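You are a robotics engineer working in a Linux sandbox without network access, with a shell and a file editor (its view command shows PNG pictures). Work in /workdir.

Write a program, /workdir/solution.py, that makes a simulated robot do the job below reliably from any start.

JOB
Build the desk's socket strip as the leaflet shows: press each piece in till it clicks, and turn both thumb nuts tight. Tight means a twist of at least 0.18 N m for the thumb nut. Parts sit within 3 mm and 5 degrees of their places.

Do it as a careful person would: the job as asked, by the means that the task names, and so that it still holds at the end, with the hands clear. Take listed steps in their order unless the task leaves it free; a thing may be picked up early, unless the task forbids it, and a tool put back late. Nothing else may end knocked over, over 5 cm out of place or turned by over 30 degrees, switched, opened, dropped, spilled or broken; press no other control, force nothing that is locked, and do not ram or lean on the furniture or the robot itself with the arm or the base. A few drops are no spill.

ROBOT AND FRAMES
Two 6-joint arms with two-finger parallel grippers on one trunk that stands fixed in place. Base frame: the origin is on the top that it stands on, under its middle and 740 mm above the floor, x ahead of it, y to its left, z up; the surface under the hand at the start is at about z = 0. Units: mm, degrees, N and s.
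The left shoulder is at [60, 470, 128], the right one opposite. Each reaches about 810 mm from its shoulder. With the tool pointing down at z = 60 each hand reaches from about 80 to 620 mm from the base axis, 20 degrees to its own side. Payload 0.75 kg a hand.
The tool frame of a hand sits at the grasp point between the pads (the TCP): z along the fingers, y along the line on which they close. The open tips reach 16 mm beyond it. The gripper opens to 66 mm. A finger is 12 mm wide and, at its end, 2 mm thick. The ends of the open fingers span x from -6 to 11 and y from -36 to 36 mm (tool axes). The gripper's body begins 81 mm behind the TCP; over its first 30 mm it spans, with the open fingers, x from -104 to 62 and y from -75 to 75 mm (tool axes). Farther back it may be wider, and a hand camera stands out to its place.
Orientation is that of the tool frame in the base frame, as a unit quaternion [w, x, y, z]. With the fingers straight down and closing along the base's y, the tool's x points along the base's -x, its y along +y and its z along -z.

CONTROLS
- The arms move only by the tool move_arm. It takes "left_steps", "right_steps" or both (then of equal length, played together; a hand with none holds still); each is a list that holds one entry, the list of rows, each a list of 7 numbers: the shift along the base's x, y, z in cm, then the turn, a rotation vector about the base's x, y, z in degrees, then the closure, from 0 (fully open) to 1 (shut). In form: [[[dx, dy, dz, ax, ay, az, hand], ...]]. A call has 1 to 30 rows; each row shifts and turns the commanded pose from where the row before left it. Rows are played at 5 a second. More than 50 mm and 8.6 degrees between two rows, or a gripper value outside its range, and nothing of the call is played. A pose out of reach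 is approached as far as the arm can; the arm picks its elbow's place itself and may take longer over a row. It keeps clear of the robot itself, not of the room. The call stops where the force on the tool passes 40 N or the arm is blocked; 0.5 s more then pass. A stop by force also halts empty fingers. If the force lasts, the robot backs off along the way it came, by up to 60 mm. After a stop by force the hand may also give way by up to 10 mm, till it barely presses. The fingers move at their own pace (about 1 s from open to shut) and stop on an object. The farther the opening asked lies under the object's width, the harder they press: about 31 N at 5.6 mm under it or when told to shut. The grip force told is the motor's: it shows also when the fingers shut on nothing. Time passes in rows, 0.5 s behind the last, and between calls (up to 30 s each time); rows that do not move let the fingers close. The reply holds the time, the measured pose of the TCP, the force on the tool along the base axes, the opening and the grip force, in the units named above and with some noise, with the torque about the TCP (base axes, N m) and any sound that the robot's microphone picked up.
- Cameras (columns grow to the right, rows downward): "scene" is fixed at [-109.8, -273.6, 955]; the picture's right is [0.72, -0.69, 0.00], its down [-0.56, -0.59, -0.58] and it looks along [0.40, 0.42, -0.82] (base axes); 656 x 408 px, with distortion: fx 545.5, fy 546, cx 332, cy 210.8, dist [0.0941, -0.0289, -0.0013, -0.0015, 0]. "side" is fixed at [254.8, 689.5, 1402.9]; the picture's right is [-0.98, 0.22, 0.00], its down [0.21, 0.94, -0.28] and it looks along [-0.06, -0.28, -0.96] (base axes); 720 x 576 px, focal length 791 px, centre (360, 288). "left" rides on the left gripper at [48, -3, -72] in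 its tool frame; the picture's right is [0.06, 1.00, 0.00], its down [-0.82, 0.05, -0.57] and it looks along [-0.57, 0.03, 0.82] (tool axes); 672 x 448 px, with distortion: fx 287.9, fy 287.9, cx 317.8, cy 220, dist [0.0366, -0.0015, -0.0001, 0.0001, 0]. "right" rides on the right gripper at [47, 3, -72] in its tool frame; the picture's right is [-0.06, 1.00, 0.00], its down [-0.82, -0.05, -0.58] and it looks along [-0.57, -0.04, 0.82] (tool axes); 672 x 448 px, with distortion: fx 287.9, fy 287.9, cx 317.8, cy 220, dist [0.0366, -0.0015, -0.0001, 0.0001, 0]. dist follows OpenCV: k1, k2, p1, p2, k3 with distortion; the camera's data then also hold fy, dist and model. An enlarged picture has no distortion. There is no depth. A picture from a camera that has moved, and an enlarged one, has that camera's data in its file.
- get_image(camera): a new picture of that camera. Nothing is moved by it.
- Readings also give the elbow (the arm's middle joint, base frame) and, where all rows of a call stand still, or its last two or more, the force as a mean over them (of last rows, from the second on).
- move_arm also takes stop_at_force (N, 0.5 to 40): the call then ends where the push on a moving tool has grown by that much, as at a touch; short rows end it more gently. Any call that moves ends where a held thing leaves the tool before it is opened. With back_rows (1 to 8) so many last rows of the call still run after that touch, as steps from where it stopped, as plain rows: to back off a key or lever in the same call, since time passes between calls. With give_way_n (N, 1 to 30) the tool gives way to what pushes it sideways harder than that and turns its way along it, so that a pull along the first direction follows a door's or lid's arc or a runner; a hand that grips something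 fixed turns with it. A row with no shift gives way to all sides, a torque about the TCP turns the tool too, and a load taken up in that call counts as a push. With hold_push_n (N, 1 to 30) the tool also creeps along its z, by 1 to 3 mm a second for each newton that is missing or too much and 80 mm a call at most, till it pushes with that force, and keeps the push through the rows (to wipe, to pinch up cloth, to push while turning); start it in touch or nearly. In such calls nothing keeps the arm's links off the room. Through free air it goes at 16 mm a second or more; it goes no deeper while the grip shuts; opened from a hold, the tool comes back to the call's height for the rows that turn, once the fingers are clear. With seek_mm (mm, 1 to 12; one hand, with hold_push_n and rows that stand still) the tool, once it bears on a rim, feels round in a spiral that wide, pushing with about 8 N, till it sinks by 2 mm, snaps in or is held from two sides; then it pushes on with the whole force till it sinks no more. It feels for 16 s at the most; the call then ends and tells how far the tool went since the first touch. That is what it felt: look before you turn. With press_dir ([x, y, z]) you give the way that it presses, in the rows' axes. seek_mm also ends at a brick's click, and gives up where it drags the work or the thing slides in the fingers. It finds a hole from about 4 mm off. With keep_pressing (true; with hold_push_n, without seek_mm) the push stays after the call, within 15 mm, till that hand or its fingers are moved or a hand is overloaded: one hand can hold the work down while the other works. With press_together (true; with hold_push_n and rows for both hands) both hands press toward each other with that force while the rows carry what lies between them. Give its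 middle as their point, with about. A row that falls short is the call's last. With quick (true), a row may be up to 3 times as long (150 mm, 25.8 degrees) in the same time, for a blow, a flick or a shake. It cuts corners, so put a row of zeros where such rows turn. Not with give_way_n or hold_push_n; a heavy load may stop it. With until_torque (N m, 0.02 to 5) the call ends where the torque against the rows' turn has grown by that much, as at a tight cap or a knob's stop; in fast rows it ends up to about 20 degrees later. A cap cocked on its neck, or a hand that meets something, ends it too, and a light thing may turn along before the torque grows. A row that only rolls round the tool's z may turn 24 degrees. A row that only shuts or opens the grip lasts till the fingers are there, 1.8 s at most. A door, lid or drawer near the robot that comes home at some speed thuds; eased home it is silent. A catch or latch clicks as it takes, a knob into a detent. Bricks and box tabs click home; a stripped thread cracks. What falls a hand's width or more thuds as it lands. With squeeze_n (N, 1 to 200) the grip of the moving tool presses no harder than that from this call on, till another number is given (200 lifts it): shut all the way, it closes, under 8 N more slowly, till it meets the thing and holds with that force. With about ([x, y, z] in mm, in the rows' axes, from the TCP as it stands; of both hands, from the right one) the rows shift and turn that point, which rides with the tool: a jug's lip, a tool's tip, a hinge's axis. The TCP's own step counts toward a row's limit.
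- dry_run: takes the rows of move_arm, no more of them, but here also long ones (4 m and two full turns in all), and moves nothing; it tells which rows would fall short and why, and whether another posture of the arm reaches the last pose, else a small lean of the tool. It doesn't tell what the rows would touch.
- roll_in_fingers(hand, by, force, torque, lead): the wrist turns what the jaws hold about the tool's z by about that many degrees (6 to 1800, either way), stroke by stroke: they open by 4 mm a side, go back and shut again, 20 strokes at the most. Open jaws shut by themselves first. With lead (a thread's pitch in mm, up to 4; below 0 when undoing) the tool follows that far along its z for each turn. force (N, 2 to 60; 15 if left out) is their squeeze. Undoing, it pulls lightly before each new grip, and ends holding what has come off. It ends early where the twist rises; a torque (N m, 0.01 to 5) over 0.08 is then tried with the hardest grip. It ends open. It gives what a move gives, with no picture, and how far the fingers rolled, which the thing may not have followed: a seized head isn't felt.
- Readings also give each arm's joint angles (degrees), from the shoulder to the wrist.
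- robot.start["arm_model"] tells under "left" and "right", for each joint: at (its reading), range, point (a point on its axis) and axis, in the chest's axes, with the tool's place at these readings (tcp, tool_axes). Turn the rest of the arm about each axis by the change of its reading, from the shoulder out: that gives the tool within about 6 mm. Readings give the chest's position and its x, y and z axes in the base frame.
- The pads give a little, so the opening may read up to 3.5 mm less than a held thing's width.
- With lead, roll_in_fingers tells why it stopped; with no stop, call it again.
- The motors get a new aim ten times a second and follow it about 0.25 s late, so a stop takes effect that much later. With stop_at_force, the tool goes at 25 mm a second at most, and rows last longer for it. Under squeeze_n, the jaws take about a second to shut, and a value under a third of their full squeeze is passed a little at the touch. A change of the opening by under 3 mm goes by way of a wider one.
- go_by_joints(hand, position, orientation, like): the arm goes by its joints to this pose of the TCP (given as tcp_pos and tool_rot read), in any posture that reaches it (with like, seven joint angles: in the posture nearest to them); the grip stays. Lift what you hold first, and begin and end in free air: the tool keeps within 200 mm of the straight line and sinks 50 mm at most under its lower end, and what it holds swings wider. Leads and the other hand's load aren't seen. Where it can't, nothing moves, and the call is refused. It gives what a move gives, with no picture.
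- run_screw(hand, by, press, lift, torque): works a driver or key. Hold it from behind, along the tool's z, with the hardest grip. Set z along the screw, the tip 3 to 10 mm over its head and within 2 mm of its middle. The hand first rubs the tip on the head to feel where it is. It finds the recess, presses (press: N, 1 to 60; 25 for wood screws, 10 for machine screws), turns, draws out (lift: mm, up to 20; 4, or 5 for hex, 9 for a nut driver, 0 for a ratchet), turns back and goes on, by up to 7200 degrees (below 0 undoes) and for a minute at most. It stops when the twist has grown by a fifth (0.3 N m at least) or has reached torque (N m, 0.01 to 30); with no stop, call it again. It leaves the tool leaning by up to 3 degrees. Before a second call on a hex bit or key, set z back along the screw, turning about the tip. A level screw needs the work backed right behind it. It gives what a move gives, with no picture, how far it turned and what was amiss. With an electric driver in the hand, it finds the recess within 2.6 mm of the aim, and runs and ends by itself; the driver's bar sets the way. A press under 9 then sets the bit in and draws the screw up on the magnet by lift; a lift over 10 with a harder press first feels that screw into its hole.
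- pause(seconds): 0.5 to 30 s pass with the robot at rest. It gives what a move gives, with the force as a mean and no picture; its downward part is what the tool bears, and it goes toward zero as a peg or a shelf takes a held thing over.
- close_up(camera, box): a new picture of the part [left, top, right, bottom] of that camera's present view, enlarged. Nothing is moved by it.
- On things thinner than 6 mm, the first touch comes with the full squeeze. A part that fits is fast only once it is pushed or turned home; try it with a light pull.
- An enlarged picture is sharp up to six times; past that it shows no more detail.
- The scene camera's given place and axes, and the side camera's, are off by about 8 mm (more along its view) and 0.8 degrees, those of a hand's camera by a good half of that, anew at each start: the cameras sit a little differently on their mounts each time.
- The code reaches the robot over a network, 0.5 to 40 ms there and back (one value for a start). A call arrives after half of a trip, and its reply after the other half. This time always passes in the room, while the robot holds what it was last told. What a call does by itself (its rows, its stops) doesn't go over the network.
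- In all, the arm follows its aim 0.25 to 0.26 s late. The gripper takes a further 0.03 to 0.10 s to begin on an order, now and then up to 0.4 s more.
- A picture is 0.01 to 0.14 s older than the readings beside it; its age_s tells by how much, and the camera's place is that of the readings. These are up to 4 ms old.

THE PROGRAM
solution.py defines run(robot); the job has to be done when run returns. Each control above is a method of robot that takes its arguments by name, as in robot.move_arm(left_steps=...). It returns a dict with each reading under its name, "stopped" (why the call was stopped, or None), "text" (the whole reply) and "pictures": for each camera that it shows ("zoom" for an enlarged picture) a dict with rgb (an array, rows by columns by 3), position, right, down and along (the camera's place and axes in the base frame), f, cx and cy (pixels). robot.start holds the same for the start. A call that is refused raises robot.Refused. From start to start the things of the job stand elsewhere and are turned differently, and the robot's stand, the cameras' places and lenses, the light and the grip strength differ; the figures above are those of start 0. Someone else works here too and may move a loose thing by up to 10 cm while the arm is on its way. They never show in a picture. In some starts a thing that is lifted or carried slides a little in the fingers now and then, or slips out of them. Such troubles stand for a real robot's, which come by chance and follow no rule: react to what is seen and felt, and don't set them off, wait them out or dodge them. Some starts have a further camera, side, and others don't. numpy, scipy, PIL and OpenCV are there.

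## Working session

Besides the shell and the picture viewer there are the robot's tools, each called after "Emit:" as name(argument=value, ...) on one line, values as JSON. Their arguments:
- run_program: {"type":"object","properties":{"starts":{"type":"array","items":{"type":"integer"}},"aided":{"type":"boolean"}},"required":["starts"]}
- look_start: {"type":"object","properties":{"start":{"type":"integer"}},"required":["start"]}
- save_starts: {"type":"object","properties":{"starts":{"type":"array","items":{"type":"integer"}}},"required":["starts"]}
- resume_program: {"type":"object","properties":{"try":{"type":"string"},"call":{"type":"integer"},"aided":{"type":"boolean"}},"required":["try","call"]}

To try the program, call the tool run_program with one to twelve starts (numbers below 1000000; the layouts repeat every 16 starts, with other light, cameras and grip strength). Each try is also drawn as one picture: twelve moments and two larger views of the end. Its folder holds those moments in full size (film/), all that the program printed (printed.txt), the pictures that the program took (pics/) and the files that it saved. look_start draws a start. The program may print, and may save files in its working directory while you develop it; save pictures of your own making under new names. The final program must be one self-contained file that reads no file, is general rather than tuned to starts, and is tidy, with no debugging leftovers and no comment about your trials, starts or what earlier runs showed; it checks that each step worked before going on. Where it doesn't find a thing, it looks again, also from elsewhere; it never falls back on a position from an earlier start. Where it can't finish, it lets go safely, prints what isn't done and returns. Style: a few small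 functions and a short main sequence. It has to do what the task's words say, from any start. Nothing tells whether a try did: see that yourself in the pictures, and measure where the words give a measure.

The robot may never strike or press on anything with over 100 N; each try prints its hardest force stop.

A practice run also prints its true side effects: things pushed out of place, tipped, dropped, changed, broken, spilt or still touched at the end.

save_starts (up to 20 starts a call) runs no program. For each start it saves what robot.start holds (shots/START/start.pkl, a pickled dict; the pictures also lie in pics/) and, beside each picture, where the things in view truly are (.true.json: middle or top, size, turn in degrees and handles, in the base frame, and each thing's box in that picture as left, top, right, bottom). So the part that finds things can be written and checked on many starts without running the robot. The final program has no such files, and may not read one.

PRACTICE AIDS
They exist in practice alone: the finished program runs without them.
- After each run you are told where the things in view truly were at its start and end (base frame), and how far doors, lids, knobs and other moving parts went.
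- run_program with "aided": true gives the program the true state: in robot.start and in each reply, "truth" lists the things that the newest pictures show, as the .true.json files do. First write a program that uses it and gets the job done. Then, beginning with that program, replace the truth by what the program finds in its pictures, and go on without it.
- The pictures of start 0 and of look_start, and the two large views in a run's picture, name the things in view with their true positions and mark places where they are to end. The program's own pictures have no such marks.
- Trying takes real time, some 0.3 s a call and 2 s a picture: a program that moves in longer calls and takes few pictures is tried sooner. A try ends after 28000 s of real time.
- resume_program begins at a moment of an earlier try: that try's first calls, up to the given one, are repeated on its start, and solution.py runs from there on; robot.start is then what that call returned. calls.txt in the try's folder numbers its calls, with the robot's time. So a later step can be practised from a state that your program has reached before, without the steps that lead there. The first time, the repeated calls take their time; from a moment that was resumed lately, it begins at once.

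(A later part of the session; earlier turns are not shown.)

```bash
cd /workdir; wc -l src/*; cat src/a_geo* src/b_parts*
```

```text
  167 src/a_geo.py
  184 src/b_parts.py
  195 src/c_vis.py
  184 src/d_arm.py
  203 src/e_scene.py
  105 src/f_plan.py
   66 src/g_look.py
   88 src/h_grasp.py
  306 src/i_work.py
 1498 total
"""Builds the desk's socket strip with two arms and their hand cameras.

Lengths are in mm and angles in degrees. A pose is a 4x4 matrix; a step between two poses is
six numbers, a shift and a rotation vector, both along the axes that the poses are given in.
"""
from functools import lru_cache

import cv2
import numpy as np
from numpy.linalg import inv, norm
from scipy.spatial import ConvexHull
from scipy.spatial.transform import Rotation

UP = np.array([0.0, 0.0, 1.0])


# ---------------------------------------------------------------- geometry

def pose(rotation=np.eye(3), place=(0, 0, 0)):
    result = np.zeros(np.broadcast_shapes(np.shape(rotation)[:-2], np.shape(place)[:-1]) + (4, 4))
    result[..., :3, :3], result[..., :3, 3], result[..., 3, 3] = rotation, place, 1
    return result


def shift(x=0, y=0, z=0):
    return pose(place=(x, y, z))


def turn(axis, angle):
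    """The rotation about "x", "y" or "z"; an array of angles gives an array of poses."""
    i, j = {"x": (1, 2), "y": (2, 0), "z": (0, 1)}[axis]
    result = np.zeros(np.shape(angle) + (4, 4)) + np.eye(4)
    result[..., i, i] = result[..., j, j] = np.cos(np.radians(angle))
    result[..., j, i] = np.sin(np.radians(angle))
    result[..., i, j] = -result[..., j, i]
    return result


def nudge(start, step):
    rotation = cv2.Rodrigues(np.radians(np.array(step[3:], float)))[0]
    return pose(rotation @ start[:3, :3], start[:3, 3] + step[:3])


def step_to(goal, start):
    rotation = Rotation.from_matrix(goal[:3, :3] @ start[:3, :3].T)
    return np.r_[goal[:3, 3] - start[:3, 3], rotation.as_rotvec(degrees=True)]


def apply(frame, points):
    return np.asarray(points, float) @ np.swapaxes(frame[..., :3, :3], -1, -2) + frame[..., None, :3, 3]


def unit(vector):
    return vector / (norm(vector, axis=-1, keepdims=True) + 1e-12)


def tilt(frame):
    """How far the frame's z leans from the vertical."""
    return np.degrees(np.arccos(np.clip(frame[..., 2, 2], -1, 1)))


def spread(*deviations):
    return np.diag(np.square(deviations, dtype=float))


def rect(length, width, x=0, y=0):
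    return np.array([[-1, -1], [1, -1], [1, 1], [-1, 1]]) * [length / 2, width / 2] + [x, y]


def ring(diameter, x=0, y=0, corners=12):
    angles = np.arange(corners) * 2 * np.pi / corners
    radius = diameter / (1 + np.cos(np.pi / corners))
    return np.c_[np.cos(angles), np.sin(angles)] * radius + [x, y]


def level(outline, z):
    return np.c_[outline, np.full(len(outline), z)]


def between(start, end, spacing):
    count = max(1, round(norm(np.subtract(end, start)) / spacing))
    return start + np.outer((np.arange(count) + 0.5) / count, np.subtract(end, start))


class Shape:
    """Convex solids, with sample points on their edges and their coloured skin.

    A row of `edges` is a point, the edge's direction, the normals of the faces that meet there,
    and a radius: a rounded edge (radius over 0) shows only where it is part of the outline.
    """

    def __init__(self, spacing=3.0, repeats=0):
        self.spacing, self.repeats = spacing, repeats  # a pattern may repeat along x
        self.pieces, self.planes = [], np.zeros((0, 6, 4))
        self.edges, self.skin = np.zeros((0, 13)), np.zeros((0, 4))

    def line(self, start, end, faces=(UP, UP), radius=0):
        points = between(start, end, self.spacing)
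        rest = np.r_[unit(np.subtract(end, start)), faces[0], faces[1], radius]
        self.edges = np.r_[self.edges, np.c_[points, np.tile(rest, (len(points), 1))]]
        return self

    def mark(self, outline, z, facing=UP):
        corners = level(outline, z)
        for start, end in zip(corners, np.roll(corners, -1, 0)):
            self.line(start, end, (facing, facing))
        return self

    def solid(self, corners, margin=0):
        planes = np.unique(ConvexHull(corners).equations.round(4), axis=0) - [0, 0, 0, margin]
        return self._join(planes[None], [corners])

    def block(self, outline, low, high, margin=0):
        return self.solid(np.r_[level(outline, low), level(outline, high)], margin)

    def paint(self, points, colour):
        self.skin = np.r_[self.skin, np.c_[points, np.full(len(points), list(COLOURS).index(colour))]]
        return self

    def rim(self, outline, low, high, colour=None, radius=0):
        """The edges and side skin of a prism, grown by `radius` all round."""
        lows, highs = level(outline, low), level(outline, high)
        normals = unit(np.cross(np.roll(lows, -1, 0) - lows, UP))
        for i, normal in enumerate(normals):
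            j = (i + 1) % len(outline)
            self.line(highs[i], highs[j], (normal, UP), radius).line(lows[i], lows[j], (normal, -UP), radius)
            self.line(lows[j], highs[j], (normal, normals[j]), radius or 0.01 * (len(outline) > 4))
            for point in between(lows[i], lows[j], 3 * self.spacing) if colour else ():
                self.paint(between(point, point + UP * (high - low), 3 * self.spacing) + normal * radius, colour)
        return self

    def prism(self, outline, low, high, colour=None, radius=0):
        self.block(outline, low, high, 0.7 * radius).rim(outline, low, high, colour, radius)
        for share in (0.45, 0.8) if colour else ():
            inner = outline.mean(0) + share * (outline - outline.mean(0))
            for start, end in zip(inner, np.roll(inner, -1, 0)):
                points = between(start, end, 3 * self.spacing)
                self.paint(np.r_[level(points, high + radius), level(points, low - radius)], colour)
        return self

    def add(self, other, at=np.eye(4)):
        directions = (other.edges[:, 3:12].reshape(-1, 3) @ at[:3, :3].T).reshape(-1, 9)
        self.edges = np.r_[self.edges, np.c_[apply(at, other.edges[:, :3]), directions, other.edges[:, 12]]]
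        self.skin = np.r_[self.skin, np.c_[apply(at, other.skin[:, :3]), other.skin[:, 3]]]
        return self._join(other.planes @ inv(at), [apply(at, piece) for piece in other.pieces])

    def _join(self, planes, pieces):
        faces = max(planes.shape[1], self.planes.shape[1])
        padded = [np.pad(p, ((0, 0), (0, faces - p.shape[1]), (0, 0)), "edge") for p in (self.planes, planes)]
        self.planes, self.pieces = np.concatenate(padded), self.pieces + pieces
        self.corners = np.concatenate(self.pieces)
        self.radius = norm(self.corners, axis=1).max()
        return self

    def heights(self, points):
        """How far the points lie outside each face, as an array of faces by solids by points."""
        planes = np.swapaxes(self.planes, 0, 1).astype(np.float32)
        return planes[..., :3] @ points.astype(np.float32).T + planes[..., 3:]

    def distance(self, points):
        return self.heights(points).max(0).min(0)

    def hides(self, points, eye):
        near, far = self.heights(points) + 0.2, self.heights(eye[None]) + 0.2
        crossing = near / np.where(near == far, 1e-6, near - far)
        enter, leave = np.where(near > far, crossing, 0).max(0), np.where(near > far, 1, crossing).min(0)
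        return (np.maximum(enter, 0) < np.minimum(leave, 1)).any(0)


# ---------------------------------------------------------------- what things look like

# Ranges of brightness, red against green and yellow against blue, as logs relative to the table.
COLOURS = {
    "black": ((-1.9, -0.55), (-0.10, 0.04), (-0.24, 0.03)),
    "slate": ((-1.7, -0.45), (-0.12, 0.00), (-0.28, -0.04)),
    "grey": ((-1.0, -0.05), (-0.10, -0.01), (-0.22, -0.05)),
    "white": ((-0.45, 0.6), (-0.07, -0.01), (-0.16, -0.05)),
    "red": ((-1.4, -0.2), (0.45, 1.30), (0.20, 0.62)),
    "green": ((-1.4, -0.2), (-1.00, -0.25), (-0.05, 0.25)),
    "blue": ((-1.5, -0.2), (-0.90, -0.13), (-1.40, -0.40)),
    "yellow": ((-1.3, 0.1), (0.05, 0.26), (0.48, 1.90)),
    "orange": ((-1.1, 0.0), (0.34, 1.00), (0.42, 1.40)),
    "brass": ((-1.3, 0.6), (0.03, 0.30), (0.35, 1.60)),
    "wood": ((-0.8, 0.2), (0.14, 0.40), (0.25, 0.65)),
}
PITCH, STUD = 49, 168
TWIST = 0.3  # N m that a nut is turned to
PAD = np.array([4.0, 0.0, 11.0])  # the middle of the pads in the tool frame


def module(colour, *marks):
    shape = Shape(2.5).prism(rect(45, 45), -17, 17, colour)
    for outline in marks:
        shape.mark(outline, 17)
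    return shape


def charger(colour, height):
    top = height / 2
    shape = Shape(2).prism(rect(32, 19), 21.5 - top, top - 2.5, colour, 2.5).mark(rect(12, 5), top)
    for x in (-9.5, 9.5):
        shape.prism(rect(0.4, 0.4, x), 2 - top, 19 - top, radius=1.8)
    return shape


def trough_shape():
    shape = Shape(4, PITCH).prism(rect(369, 57.4), -10, 10, "slate").block(rect(340, 36), -14, -10)
    for pocket in range(6):
        shape.mark(rect(47, 47, (pocket - 2.5) * PITCH), 10)
    for x in (-STUD, STUD):
        shape.prism(rect(0.4, 0.4, x), 10, 36, radius=2.3)
    return shape


def frame_shape():
    shape = Shape(4).rim(rect(369, 57.2), -8, 8.2, "white")
    for side in (-1, 1):
        shape.block(rect(39, 57.2, side * 165), -8, 8).block(rect(291, 5.6, 0, side * 25.8), -8, 8)
        shape.mark(rect(291, 46), 8.2 * side, UP * side).mark(ring(7.4, side * STUD), 8.2)
        shape.paint(level(ring(26, side * 165), 8), "white")
        shape.paint(between([-146, side * 26, 8], [146, side * 26, 8], 12), "white")
    return shape


def block_shape():
    return Shape(4).prism(rect(210, 40), -12, 12, "wood")


@lru_cache(None)
def fingers(gap):
    """The two fingers in the tool frame."""
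    shape = Shape(2)
    for side in (-1, 1):
        def section(back):
            width = [-0.7 - 0.44 * back, 9.3 + 0.2 * back]
            depth = [gap / 2 + 0.14 * back, gap / 2 + 1.5 + 0.44 * back]
            return np.array([[x, side * y, 16 - back] for x in width for y in depth])

        tip, root = section(0), section(55)
        shape.solid(np.r_[tip, root, root - 25 * UP]).block(rect(52, 70, -10, side * (gap / 2 + 55)), -70, -36)
        facing = [np.array([1, 0, -1])] * 2
        shape.line(tip[0], tip[2], facing).line(tip[2], tip[3], facing)
        shape.line(tip[0], root[0], facing).line(tip[3], section(35)[3], facing)
    return shape


@lru_cache(None)
def hand_balls(gap):
    """Balls (x, y, z, radius) in the tool frame that cover the gripper: the body's first, then the fingers'."""
    balls = [(0, y, -100, 26) for y in range(-54, 55, 18)] + [(0, 0, z, 34) for z in (-135, -165, -200)]
    balls += [(52, 0, -84, 17), (40, 0, -108, 20), (-50, 0, -120, 26), (-86, -8, -118, 30), (-86, 8, -118, 30)]
    for back in (0, 3, 7, 12, 18, 25, 34, 44, 55, 68):
        wide = min(back, 55)
        for x in np.linspace(-0.7 - 0.44 * wide, 9.3 + 0.2 * wide, 4 + back // 16):
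            for y in (gap / 2 + 0.14 * wide, gap / 2 + 1.5 + 0.44 * wide):
                balls += [(x, y, 16 - back, 0.04 * back), (x, -y, 16 - back, 0.04 * back)]
    return np.array(balls)


def furniture_shape():
    """Room to keep out of, from the middle of the wooden block: the leaflets, the spray kit, the wall."""
    shape = Shape().block(rect(248, 56, -10, -210), -12, -2).block(rect(256, 42, -25, -208), -12, 56)
    shape.block(rect(290, 440, -35, -482), -12, 130)
    for right, left in ((38, 462), (-850, -425)):
        shape.solid(np.array([[x, y, z] for y in (right, left) for x, z in ((153, -12), (328, 258), (345, -12))]))
    return shape.block(rect(100, 2000, 490), -12, 900)


def unknown_room():
    """Where anything may stand, as long as the table has not been looked at."""
    shape = Shape().block(rect(800, 1400, 350), 0, 150)
    return shape.solid(np.array([[x, y, z] for y in (-900, 700) for x, z in ((450, 0), (640, 290), (900, 290), (900, 0))]))


def robot_shape():
    shape = Shape().block(ring(104), 0, 32).block(ring(68), 0, 90)
    shape.solid(np.r_[level(ring(46), 85), level(ring(46, -150), 585)])
    for y in (-470, 470):
        shape.block(ring(200, 60, y), 0, 24).block(ring(130, 60, y), 0, 175)
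    return shape


class Thing:
    """Something on the table. Its frame lies in its middle, with x along the trough once it is fitted."""

    def __init__(self, name, shape, colour, turns=2):
        self.name, self.shape, self.colour, self.long = name, shape, colour, shape.radius > 100
        self.turns = turns  # how many turns about z leave it as it is
        self.rests = [np.eye(4)]  # how it can lie on the table, the usual way first
        self.pose, self.missing, self.tumbled, self.lights = None, True, False, []

    def lying(self, rest, x=0, y=0):
        return shift(x, y, -apply(rest, self.shape.corners)[:, 2].min()) @ rest

    def lookalikes(self):
        """The turns after which it looks much the same, beginning with none."""
        turns = [np.eye(4)] + [turn("z", 90)] * (self.turns == 2 and not self.long)
        return turns + [turn("x", 180) @ each for each in turns if self.tumbled and not self.long]


class Part(Thing):
    """A piece to be fitted at one of `seats` in the trough's frame, which it meets `entry` mm higher up.

    It is gripped across one of `widths` (along its y, along its x) at one of the heights `holds`,
    the best first, and the tool may lean by `lean` degrees when it is set in. A piece that clicks
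    is pushed home with the fingertips `span` mm apart.
    """

    def __init__(self, name, shape, colour, seats, entry, widths, holds, span=0, turns=2, lean=25, pad=PAD):
        super().__init__(name, shape, colour, turns)
        self.seats, self.entry, self.lean, self.span, self.clicks = seats, entry, lean, span, span > 0
        self.seat, self.fitted = None, False
        self.rests += [turn("x", 90), turn("x", 180)] + [turn("y", 90)] * (turns == 2)
        self.twins = turn("z", np.arange(turns) * 360 / turns)
        across = [(angle, widths[angle // 90 % len(widths)]) for angle in range(0, 360, 90 if turns <= 4 else 30)]
        grips = [(angle, width, rank, slant) for angle, width in across if width < 60
                 for rank in range(len(holds)) for slant in range(0, 360, 10)]
        self.grasps = np.array([shift(z=holds[rank]) @ turn("z", angle) @ turn("y", slant) @ pose(place=-pad)
                                for angle, _, rank, slant in grips])
        self.widths, self.ranks = np.array(grips, float)[:, 1:3].T


def job_parts():
    """The pieces in the leaflet's order."""
    def pocket(number, z, x=0):
        return shift((number - 2.5) * PITCH + x, 0, z)

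    holes = ring(7.7, -9.5), ring(7.7, 9.5)
    modules = [("black switch", module("black").prism(rect(16, 28), 17, 21, "orange")),
               ("grey fuse", module("grey", ring(13))),
               ("white socket", module("white", *holes)),
               ("red socket", module("red", *holes)),
               ("green charging", module("green", rect(15, 7, 0, -9.25), rect(15, 7, 0, 9.25))),
               ("blue network", module("blue", rect(17, 19, -11), rect(17, 19, 11)))]
    parts = [Part(name + " module", shape, name.split()[0], [pocket(number, 11)], 16, [45], (8, 2), 35, 4 if "fuse" in name else 2)
             for number, (name, shape) in enumerate(modules)]
    parts.append(Part("face frame", frame_shape(), "white", [shift(z=18)], 28, [58, 370], (1,)))
    nut = Shape(2).prism(ring(24.4, corners=20), -6, 8, "black").mark(ring(6.1), 8)
    nut.block(ring(14), -8, -6).mark(ring(14), -8, -UP).mark(ring(6.1), -8, -UP).paint(level(ring(10), -8), "brass")
    studs = [shift(x, 0, 34) for x in (-STUD, STUD)]
    parts += [Part("thumb nut", nut, "black", studs, 10, [26], (0,), 0, 12, 5, PAD * UP) for _ in studs]
    insert = Shape(1.5).prism(rect(15, 17), -15, 15, "yellow").mark(rect(9.3, 12.4), 15)
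    ports = [pocket(5, 27, x) for x in (-11, 11)]
    parts += [Part("yellow network insert", insert, "yellow", ports, 16, [17, 15], (11,), 12) for _ in ports]
    carrier = Shape(1.5).prism(ring(15), 0, 14, "orange").prism(ring(10), -15, 0).mark(ring(2, corners=6), 14)
    parts.append(Part("orange fuse carrier", carrier, "orange", [pocket(1, 28)], 15, [16], (10,), 6, 12))
    for number, colour, height in ((2, "white", 56), (3, "black", 66)):
        parts.append(Part(colour + " charger", charger(colour, height), colour, [pocket(number, 9 + height / 2)],
                          19, [24, 37], (height / 2 - 11, 9), 12, lean=60))
        parts[-1].rests = [turn("x", 90), turn("y", 90), turn("x", 180)]
    return parts
```

```bash
cd /workdir; cat src/c_vis*
```

```text
# ---------------------------------------------------------------- fitting shapes to a picture

class View:
    """An undistorted picture, the camera's pose, and the (shape, pose) pairs that may hide things."""

    def __init__(self, picture, camera, blockers=()):
        self.camera, self.blockers = camera, blockers
        self.focal, self.centre = picture["f"], np.array([picture["cx"], picture["cy"]]) - 0.5
        self.size = np.array(picture["rgb"].shape[1::-1])
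        logs = np.log(cv2.GaussianBlur(picture["rgb"].astype(np.float32), (0, 0), 0.7) + 8)
        self.tone = cv2.transform(logs, np.float32([[1 / 3, 1 / 3, 1 / 3], [1, -1, 0], [0.5, 0.5, -1]]))

    def project(self, points):
        local = (points - self.camera[:3, 3]) @ self.camera[:3, :3]
        return local[..., :2] / np.maximum(local[..., 2:], 1) * self.focal + self.centre

    def pixel(self, points):
        """How many mm a pixel spans at these points."""
        return np.maximum((points - self.camera[:3, 3]) @ self.camera[:3, 2], 1) / self.focal

    def onto(self, points, z):
        """Where the rays through these points meet the level z, as x and y."""
        eye = self.camera[:3, 3]
        return eye[:2] + (points - eye)[:, :2] * (eye[2] - z) / np.maximum(eye[2] - points[:, 2:], 10)

    def read(self, pixels):
        pixels = np.atleast_2d(pixels[..., 0]).astype(np.float32), np.atleast_2d(pixels[..., 1]).astype(np.float32)
        return cv2.remap(self.tone, *pixels, cv2.INTER_LINEAR, borderMode=cv2.BORDER_REPLICATE)

    def sees(self, points):
        pixels, eye = self.project(points), self.camera[:3, 3]
        seen = ((pixels > 4) & (pixels < self.size - 5)).all(1)
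        for shape, at in self.blockers:
            rays, middle = unit(points - eye), at[:3, 3] - eye
            near = seen & (middle @ middle - (rays @ middle) ** 2 < shape.radius ** 2)
            if near.any():
                seen[near] = ~shape.hides(apply(inv(at), points[near]), apply(inv(at), eye)[0])
        return seen

    def motion(self, points, about):
        """How the points' pixels move with each number of a step of the thing at `about`."""
        slopes = (self.project(points) - self.centre) / self.focal
        axes = self.camera[:3, :3].T
        shifts = (axes[:2] - slopes[..., None] * axes[2]) / self.pixel(points)[:, None, None]
        return np.concatenate([shifts, np.radians(np.cross((points - about[:3, 3])[:, None], shifts))], 2)


def likeness(tone, colour):
    """From 0 to 1, how well tones relative to the table's suit a colour."""
    low, high = np.float32(COLOURS[colour]).T
    softness = np.float32([0.15, 0.012, 0.02]) + np.float32([0, 0.1, 0.1]) * np.minimum(abs(low), abs(high))
    outside = np.maximum(np.maximum(low - tone, tone - high), 0) / softness
    return np.exp(-0.5 * np.einsum("...i,...i", outside, outside))


def edges_seen(view, shape, at):
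    """The visible edge points of a shape and their directions, both in its own frame, and their share."""
    eye = apply(inv(at), view.camera[:3, 3])[0]
    edges = shape.edges
    first, second = (((eye - edges[:, :3]) * edges[:, k:k + 3]).sum(1) > 0 for k in (6, 9))
    edges = edges[np.where(edges[:, 12] > 0, first != second, first | second)]
    outward = unit(np.cross(edges[:, 3:6], eye - edges[:, :3]))
    outward *= np.sign((outward * (edges[:, 6:9] + edges[:, 9:12])).sum(1))[:, None]
    points = edges[:, :3] + outward * edges[:, 12:]
    seen = view.sees(apply(at, points))
    share = seen.mean()
    seen[seen] = ~shape.hides(points[seen], eye)
    return points[seen], edges[seen, 3:6], share


def skin_seen(view, shape, at):
    skin = shape.skin[view.sees(apply(at, shape.skin[:, :3]))]
    skin = skin[~shape.hides(skin[:, :3], apply(inv(at), view.camera[:3, 3])[0])]
    return view.project(apply(at, skin[:, :3])), skin[:, 3].astype(int)


def edge_normals(view, points, directions, at):
    pixels = view.project(apply(at, points))
    along = unit(view.project(apply(at, points + 0.1 * directions)) - pixels)
    return pixels, np.c_[-along[:, 1], along[:, 0]]


def edge_maps(tone):
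    """For eight directions across an edge, how much each pixel stands out as lying on such an edge."""
    dx, dy = cv2.Sobel(tone, -1, 1, 0, scale=1 / 8), cv2.Sobel(tone, -1, 0, 1, scale=1 / 8)
    xx, xy, yy = (np.einsum("ijk,ijk->ij", a, b) for a, b in ((dx, dx), (dx, dy), (dy, dy)))
    total = xx + yy + 1e-9
    strength = total / (total + 0.035 ** 2)
    maps = []
    for angle in np.arange(8) * np.pi / 8:
        c, s = np.float32([np.cos(angle), np.sin(angle)])
        edge = strength * ((c * c * xx + 2 * c * s * xy + s * s * yy) / total) ** 4
        maps.append(cv2.GaussianBlur(edge, (0, 0), 0.8) - 0.7 * cv2.GaussianBlur(edge, (0, 0), 3.5))
    return maps


def sweep(view, shape, guesses, doubt, cell):
    """Slides each guess across the picture. Gives (merit, guess, best place for it), best first."""
    drawn = [(at, *edges_seen(view, shape, at)[:2]) for at in guesses]
    drawn = [(at, points, *edge_normals(view, points, ways, at)) for at, points, ways in drawn if len(points) > 9]
    if not drawn:
        return []
    middle = apply(drawn[0][0], drawn[0][1].mean(0))
    scale = min(1.0, view.pixel(middle)[0] / cell)
    motion = view.motion(middle, drawn[0][0])[0]
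    reach = int(np.clip(2.5 * scale * np.linalg.eigvalsh(motion @ doubt @ motion.T)[-1] ** 0.5, 3, 45))
    tone = cv2.resize(view.tone, None, fx=scale, fy=scale, interpolation=cv2.INTER_AREA)
    tone = cv2.copyMakeBorder(tone, *[reach + 8] * 4, cv2.BORDER_REPLICATE)
    covered = np.concatenate([item[2] for item in drawn]) * scale
    corner, end = covered.min(0).astype(int), covered.max(0).astype(int) + 2 * reach + 17
    tone = tone[corner[1]:end[1], corner[0]:end[0]]
    used = np.unique(shape.skin[:, 3]).astype(int)
    maps = np.array(edge_maps(tone) + [likeness(tone, list(COLOURS)[index]) for index in used])
    windows = np.lib.stride_tricks.sliding_window_view(maps, (2 * reach + 1,) * 2, (1, 2))

    def total(pixels, layers, most):
        every = len(pixels) // most + 1
        spots = np.rint((pixels[::every] + 0.5) * scale + 7.5 - corner).astype(int)
        spots = spots.clip(0, np.array(windows.shape[2:0:-1]) - 1)
        return windows[layers[::every], spots[:, 1], spots[:, 0]].sum(0) / max(len(spots), 1)

    results = []
    for at, points, pixels, normals in drawn:
        merit = total(pixels, np.rint(np.arctan2(normals[:, 1], normals[:, 0]) * 8 / np.pi).astype(int) % 8, 250)
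        spots, colours = skin_seen(view, shape, at)
        merit = merit * (len(points) / len(drawn[0][1])) ** 0.5 + 0.2 * total(spots, 8 + used.searchsorted(colours), 40)
        anchor, moved = points.mean(0), at
        aim = view.project(apply(at, anchor))[0] + (np.array(cv2.minMaxLoc(merit)[3]) - reach) / scale
        for _ in range(2):
            motion = view.motion(apply(moved, anchor), moved)[0]
            miss = aim - view.project(apply(moved, anchor))[0]
            moved = nudge(moved, doubt @ motion.T @ np.linalg.solve(motion @ doubt @ motion.T, miss))
        results.append((merit.max(), at, moved))
    return sorted(results, key=lambda result: -result[0])


def crossings(view, pixels, normals, reach):
    """Sharp steps of tone across each edge point: how far off they lie, and how clear they are."""
    across = pixels[:, None] + np.arange(-reach - 5, reach + 6)[:, None] * normals[:, None]
    along = normals[:, None, ::-1] * [1.5, -1.5]
    profile = view.read(across) + view.read(across + along) + view.read(across - along)
    slope = norm(profile[:, 2:] - profile[:, :-2], axis=2) / 6
    before, peak, after = slope[:, 3:-5], slope[:, 4:-4], slope[:, 5:-3]
    sharp = np.maximum(peak - 0.8 * np.minimum(slope[:, :-8], slope[:, 8:]), 0)
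    offsets = np.arange(-reach, reach + 1) + 0.5 * (before - after) / np.minimum(before - 2 * peak + after, -1e-9)
    return offsets, np.where((peak >= before) & (peak > after), sharp / (sharp + 0.015), 0) ** 2


class Fit:
    """A shape drawn onto the edges of a picture, starting at `start`, for a prior (guess, doubt)."""

    def __init__(self, view, shape, guess, doubt, start, cell):
        self.guess, self.doubt, self.pose = guess, doubt, start
        self.score, self.colour, self.shaded, self.merit = 0, 0, 0, -np.inf
        for coarseness in (1, 0.7, 0.45, 0.3, 0.15, 0, 0):
            if coarseness in (1, 0.3):
                points, directions, self.share = edges_seen(view, shape, self.pose)
            if len(points) < 10:
                return
            pixels, normals = edge_normals(view, points, directions, self.pose)
            pixel = view.pixel(apply(self.pose, points))
            width = np.maximum(0.8, np.maximum(0.2, 1.3 * coarseness * np.maximum(cell, pixel)) / pixel)
            offsets, clear = crossings(view, pixels, normals, min(30, int(2.5 * width.max()) + 1))
            motion = np.einsum("ni,nij->nj", normals, view.motion(apply(self.pose, points), self.pose))
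            step, strain = np.zeros(6), inv(doubt) @ step_to(self.pose, guess)
            for _ in range(3):
                votes = clear * np.exp(-0.5 * ((offsets - (motion @ step)[:, None]) / width[:, None]) ** 2)
                pull = motion / ((votes.sum(1) + 0.1) * width ** 2 * (1 + len(points) / 100))[:, None]
                self.weight = pull.T @ (motion * votes.sum(1)[:, None])
                step = np.linalg.solve(self.weight + inv(doubt), pull.T @ (votes * offsets).sum(1) - strain)
            self.pose = nudge(self.pose, step)
        spots, colours = skin_seen(view, shape, self.pose)
        tones = view.read(spots)[0] if len(spots) else np.zeros((1, 3))
        suits = np.concatenate([likeness(tones[colours == k], list(COLOURS)[k]) for k in set(colours)] or [[1]])
        self.colour, self.shaded, self.light = suits.mean(), (suits ** 0.2).mean(), np.percentile(tones[:, 0], 80)
        self.score = np.minimum(1.4 * votes.max(1), 1).mean()
        step = step_to(self.pose, guess)
        self.merit = (self.score + 0.4 * self.colour - 0.65) * len(points) ** 0.5 - np.log1p(step @ inv(doubt) @ step / 10)


def locate(view, shape, guesses, doubt, tries=3):
    """The best fit of a shape near any of the guesses, or None if the view shows none of them."""
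    cell = min(3.0, shape.radius / 22)
    starts = []
    for _, guess, moved in sweep(view, shape, guesses, doubt, cell):
        if len(starts) < tries and all(abs(apply(moved, shape.corners) - apply(other, shape.corners)).max() > 3 * cell
                                       for _, other in starts):
            starts.append((guess, moved))
    fits = [Fit(view, shape, guess, doubt, moved, cell) for guess, moved in starts]
    best = max(fits, key=lambda fit: fit.merit, default=None)
    if best and shape.repeats and doubt[0, 0] + doubt[1, 1] > 100:
        fits += [Fit(view, shape, best.guess, doubt, best.pose @ shift(x), cell) for x in (-shape.repeats, shape.repeats)]
    return max(fits, key=lambda fit: fit.merit, default=None)
```

```bash
cd /workdir; cat src/d_arm*
```

```text
# ---------------------------------------------------------------- the arms

class Trouble(Exception):
    """A step did not go as planned."""


class Arm:
    """One arm. `joints` are as the motors tell them; tool poses are the true ones, as far as known."""

    LIMITS = np.array([[-150, -80, 16, -165, 16, -168], [150, 76, 138, 165, 120, 168]])
    # What the readings may be off by: per joint, per joint and load, and from posture to posture.
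    DOUBT = spread(1.5, 1.5, 1.5, 3, 3, 2, 0.01, 1, 2, 2, 2, 0.01, 1.2, 1.2, 1.2, 0.5, 0.5, 0.3)

    def __init__(self, robot, side):
        self.robot, self.side = robot, side
        model = robot.start["arm_model"][side]
        points = np.array([model["point"][1], model["point"][3], model["point"][5], model["tcp"]])
        self.shoulder = points[0] + robot.start["chest position"]
        self.links = norm(np.diff(points, axis=0), axis=1)
        self.errors, self.play = np.zeros(18), np.zeros(6)
        self.closure, self.held, self.grasp, self.width, self.pickup, self.misses = 0.0, None, None, 0, None, 0
        self.mount, self.table_tone, self.clicks = np.eye(4), None, 0
        self.take(robot.start)
        self.last_look = self.joints
        self.lens = View(robot.start["pictures"][side], self.camera_in_tool(robot.start["pictures"][side]))
        self.mounted = self.find_mount()

    def chain(self, joints):
        """The frames of the six joints; the last one is the tool's."""
        frames = [pose(place=self.shoulder)]
        lengths = 0, 0, self.links[0], self.links[1], 0, self.links[2]
        for axis, length, angle in zip("zyyzyz", lengths, np.moveaxis(joints, -1, 0)):
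            frames.append(frames[-1] @ shift(z=length) @ turn(axis, angle))
        return frames[1:]

    def solve(self, tool):
        """The joint angles for a tool pose, or for an array of them."""
        upper, fore, hand = self.links
        x, y, z = np.moveaxis(tool[..., :3, 3] - hand * tool[..., :3, 2] - self.shoulder, -1, 0)
        elbow = np.arccos(np.clip((x * x + y * y + z * z - upper ** 2 - fore ** 2) / (2 * upper * fore), -1, 1))
        lean = np.arctan2(np.hypot(x, y), z) - np.arctan2(fore * np.sin(elbow), upper + fore * np.cos(elbow))
        base = np.arctan2(y, x)
        rest = turn("y", -np.degrees(lean + elbow)) @ turn("z", -np.degrees(base)) @ tool
        wrist = (np.arctan2(rest[..., 1, 2], rest[..., 0, 2]), np.radians(tilt(rest)),
                 np.arctan2(rest[..., 2, 1], -rest[..., 2, 0]))
        return np.degrees(np.stack([base, lean, elbow, *wrist], -1))

    def effects(self, joints):
        """How each of the errors moves the tool in this posture."""
        frames = np.array(self.chain(joints))
        axes, origins = frames[range(6), :3, [2, 1, 1, 2, 1, 2]], frames[:, :3, 3]
        moves = np.c_[np.radians(np.cross(axes, origins[5] - origins)), axes].T
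        loads = np.cross(axes, apply(frames[5], [0, 0, -120]) - origins)[:, 2] / 300
        return np.c_[moves, moves * loads, np.eye(6)]

    def tool_at(self, joints):
        return nudge(self.chain(joints)[5], self.effects(joints) @ self.errors)

    def joints_for(self, tool):
        joints = self.solve(tool)
        for _ in range(3):
            joints = self.solve(nudge(tool, -self.effects(joints) @ self.errors))
        return joints

    @property
    def tool(self):
        return self.tool_at(self.joints)

    def take(self, reply):
        """Takes in the readings of a reply."""
        w, x, y, z = reply[self.side + "_tool_rot"]
        self.reading = pose(Rotation.from_quat([x, y, z, w]).as_matrix(), reply[self.side + "_tcp_pos"])
        self.joints, self.gap = self.solve(self.reading), reply[self.side + "_finger_gap"]
        self.twist = -self.reading[:3, 2] @ reply[self.side + "_wrist_torque"]
        heard = str(reply.get("heard"))
        self.clicks += ("snap" in heard or "click" in heard) - ("pop" in heard)
        if reply.get("stopped"):
            self.play = np.zeros(6)
        return reply

    def camera_in_tool(self, picture):
        axes = Rotation.from_matrix(np.c_[picture["right"], picture["down"], picture["along"]]).as_matrix()
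        return self.mount @ inv(self.reading) @ pose(axes, picture["position"])

    def photograph(self, points=None):
        """A picture enlarged on these points of the tool frame, and the camera's pose in that frame."""
        corner, size = np.zeros(2), self.lens.size
        if points is not None:
            pixels = self.lens.project(points).clip(0, size)
            size = size * np.clip((np.ptp(pixels, axis=0) / size).max(), 0.2, 1)
            corner = ((pixels.min(0) + pixels.max(0) - size) / 2).clip(0, self.lens.size - size)
        reply = self.robot.close_up(camera=self.side, box=[int(n) for n in (*corner, *(corner + size))])
        return reply["pictures"]["zoom"], self.camera_in_tool(reply["pictures"]["zoom"])

    def find_mount(self):
        """Works out from the open fingers in the picture where the camera really sits."""
        view = View(*self.photograph())
        guesses = [pose(place=view.camera[:3, 2] * depth) for depth in range(-15, 16, 3)]
        fit = locate(view, fingers(66), guesses, spread(6, 6, 6, 0.2, 0.2, 0.2))
        if fit and fit.score > 0.8:
            self.mount, self.lens.camera = inv(fit.pose), inv(fit.pose) @ self.lens.camera
        return bool(fit and fit.score > 0.8)

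    def send(self, steps, **options):
        rows = [[*(step[:3] / 10).tolist(), *step[3:].tolist(), self.closure] for step in steps]
        return self.take(self.robot.move_arm(**{self.side + "_steps": [rows]}, **options))

    def aim(self, joints):
        """The pose to ask for, so that the joints come to rest at these angles despite their friction."""
        out = 0.0028 * norm(self.chain(joints)[4][:2, 3] - self.shoulder[:2])
        return self.chain(joints + self.play * [0.12, 0.75 * out, 0.2, 0.2, 0.15, 0.1] - [0, out, 0, 0, 0, 0])[5]

    def follow(self, path, **options):
        """Moves through a list of postures, one a row. Raises Trouble if the arm is stopped."""
        steps, last, aim = [], self.joints, self.aim(self.joints)
        for joints in path:
            self.play = np.clip(self.play + (joints - last) / 0.02, -1, 1)
            last, before, aim = joints, aim, self.aim(joints)
            step = step_to(aim, before)
            pieces = int(max(norm(step[:3]) / 49, norm(step[3:]) / 8.5)) + 1
            steps += [step / pieces] * pieces
        steps.append(np.zeros(6))
        for first in range(0, len(steps), 30):
            reply = self.send(steps[first:first + 30], **options)
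            if reply["stopped"]:
                raise Trouble(f"the {self.side} arm was stopped: {reply['stopped']}")
        if "out of reach" in reply["text"] and norm(step_to(self.chain(last)[5], self.reading)) > 6:
            raise Trouble(f"the {self.side} arm fell short")

    def glide(self, *goals, pace=12, **options):
        """Moves the tool in straight lines, `pace` mm a row."""
        path, start = [], self.tool
        for goal in goals:
            step = step_to(goal, start)
            count = int(max(norm(step[:3]) / pace, norm(step[3:]) / 5)) + 1
            path += [self.joints_for(nudge(start, step * (k + 1) / count)) for k in range(count)]
            start = goal
        if (abs(np.diff([self.joints] + path, axis=0)) > 40).any():
            raise Trouble(f"the {self.side} wrist cannot follow")
        self.follow(path, **options)

    def inch(self, goal, within=0.7):
        """Closes in on a pose from above, in steps that the joints' friction lets through without overshoot.

        Tells whether the pads, or the corners of what is held, have got there.
        """
        marks = apply(inv(self.grasp), self.held.shape.corners) if self.held else rect(0, self.gap) @ np.eye(2, 3) + PAD
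        drop = max(self.tool[2, 3] - goal[2, 3], 0) + 8
        for _ in range(12):
            miss, step = apply(goal, marks) - apply(self.tool, marks), step_to(goal, self.tool)
            if norm(miss[:, :2], axis=1).max() < within and step[2] > -1.2:
                return True
            step[2] = np.clip(step[2], -min(drop, 4), 0)
            drop += step[2]
            if self.send([step / max(1, norm(step[:2]) / 8, norm(step[3:]) / 4)])["stopped"]:
                raise Trouble(f"the {self.side} arm was stopped")
        return norm(step[:3]) < 2

    def roll(self, angle, pace, **options):
        """Turns the last joint alone, `pace` degrees a row. Gives the reason if that ends early."""
        count = int(abs(angle) / pace) + 1
        step = np.r_[0, 0, 0, self.aim(self.joints)[:3, 2] * angle / count]
        return self.send([step] * count + [np.zeros(6)], **options)["stopped"]

    def grip(self, gap, wait=True):
        self.closure = float(np.clip(1 - gap / 66, 0, 1))
        if wait:
            self.send([np.zeros(6)] * 2)

    def press(self, force, **options):
        """Presses straight down, and then takes the load off again."""
        self.send([np.zeros(6)] * 15, hold_push_n=force, press_dir=[0, 0, -1], **options)
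        self.send([np.zeros(6)] * 10, hold_push_n=1, press_dir=[0, 0, -1])

    def ease(self, tools):
        """How awkward tool poses are for this arm; infinite where it cannot take them."""
        joints = self.solve(tools) - self.errors[:6]
        margin = np.minimum(joints - self.LIMITS[0], self.LIMITS[1] - joints)
        body = hand_balls(66)[:15]
        lowest = (tools[..., 2, :3] @ body[:, :3].T + tools[..., 2, 3:] - body[:, 3]).min(-1)
        cost = 3 * np.exp(-abs(margin) / 10).sum(-1) + ((180 - tilt(tools)) / 25) ** 2 + 6 * np.exp(-abs(lowest) / 8)
        return np.where((margin.min(-1) > 0) & (lowest > 4), cost, np.inf)
```

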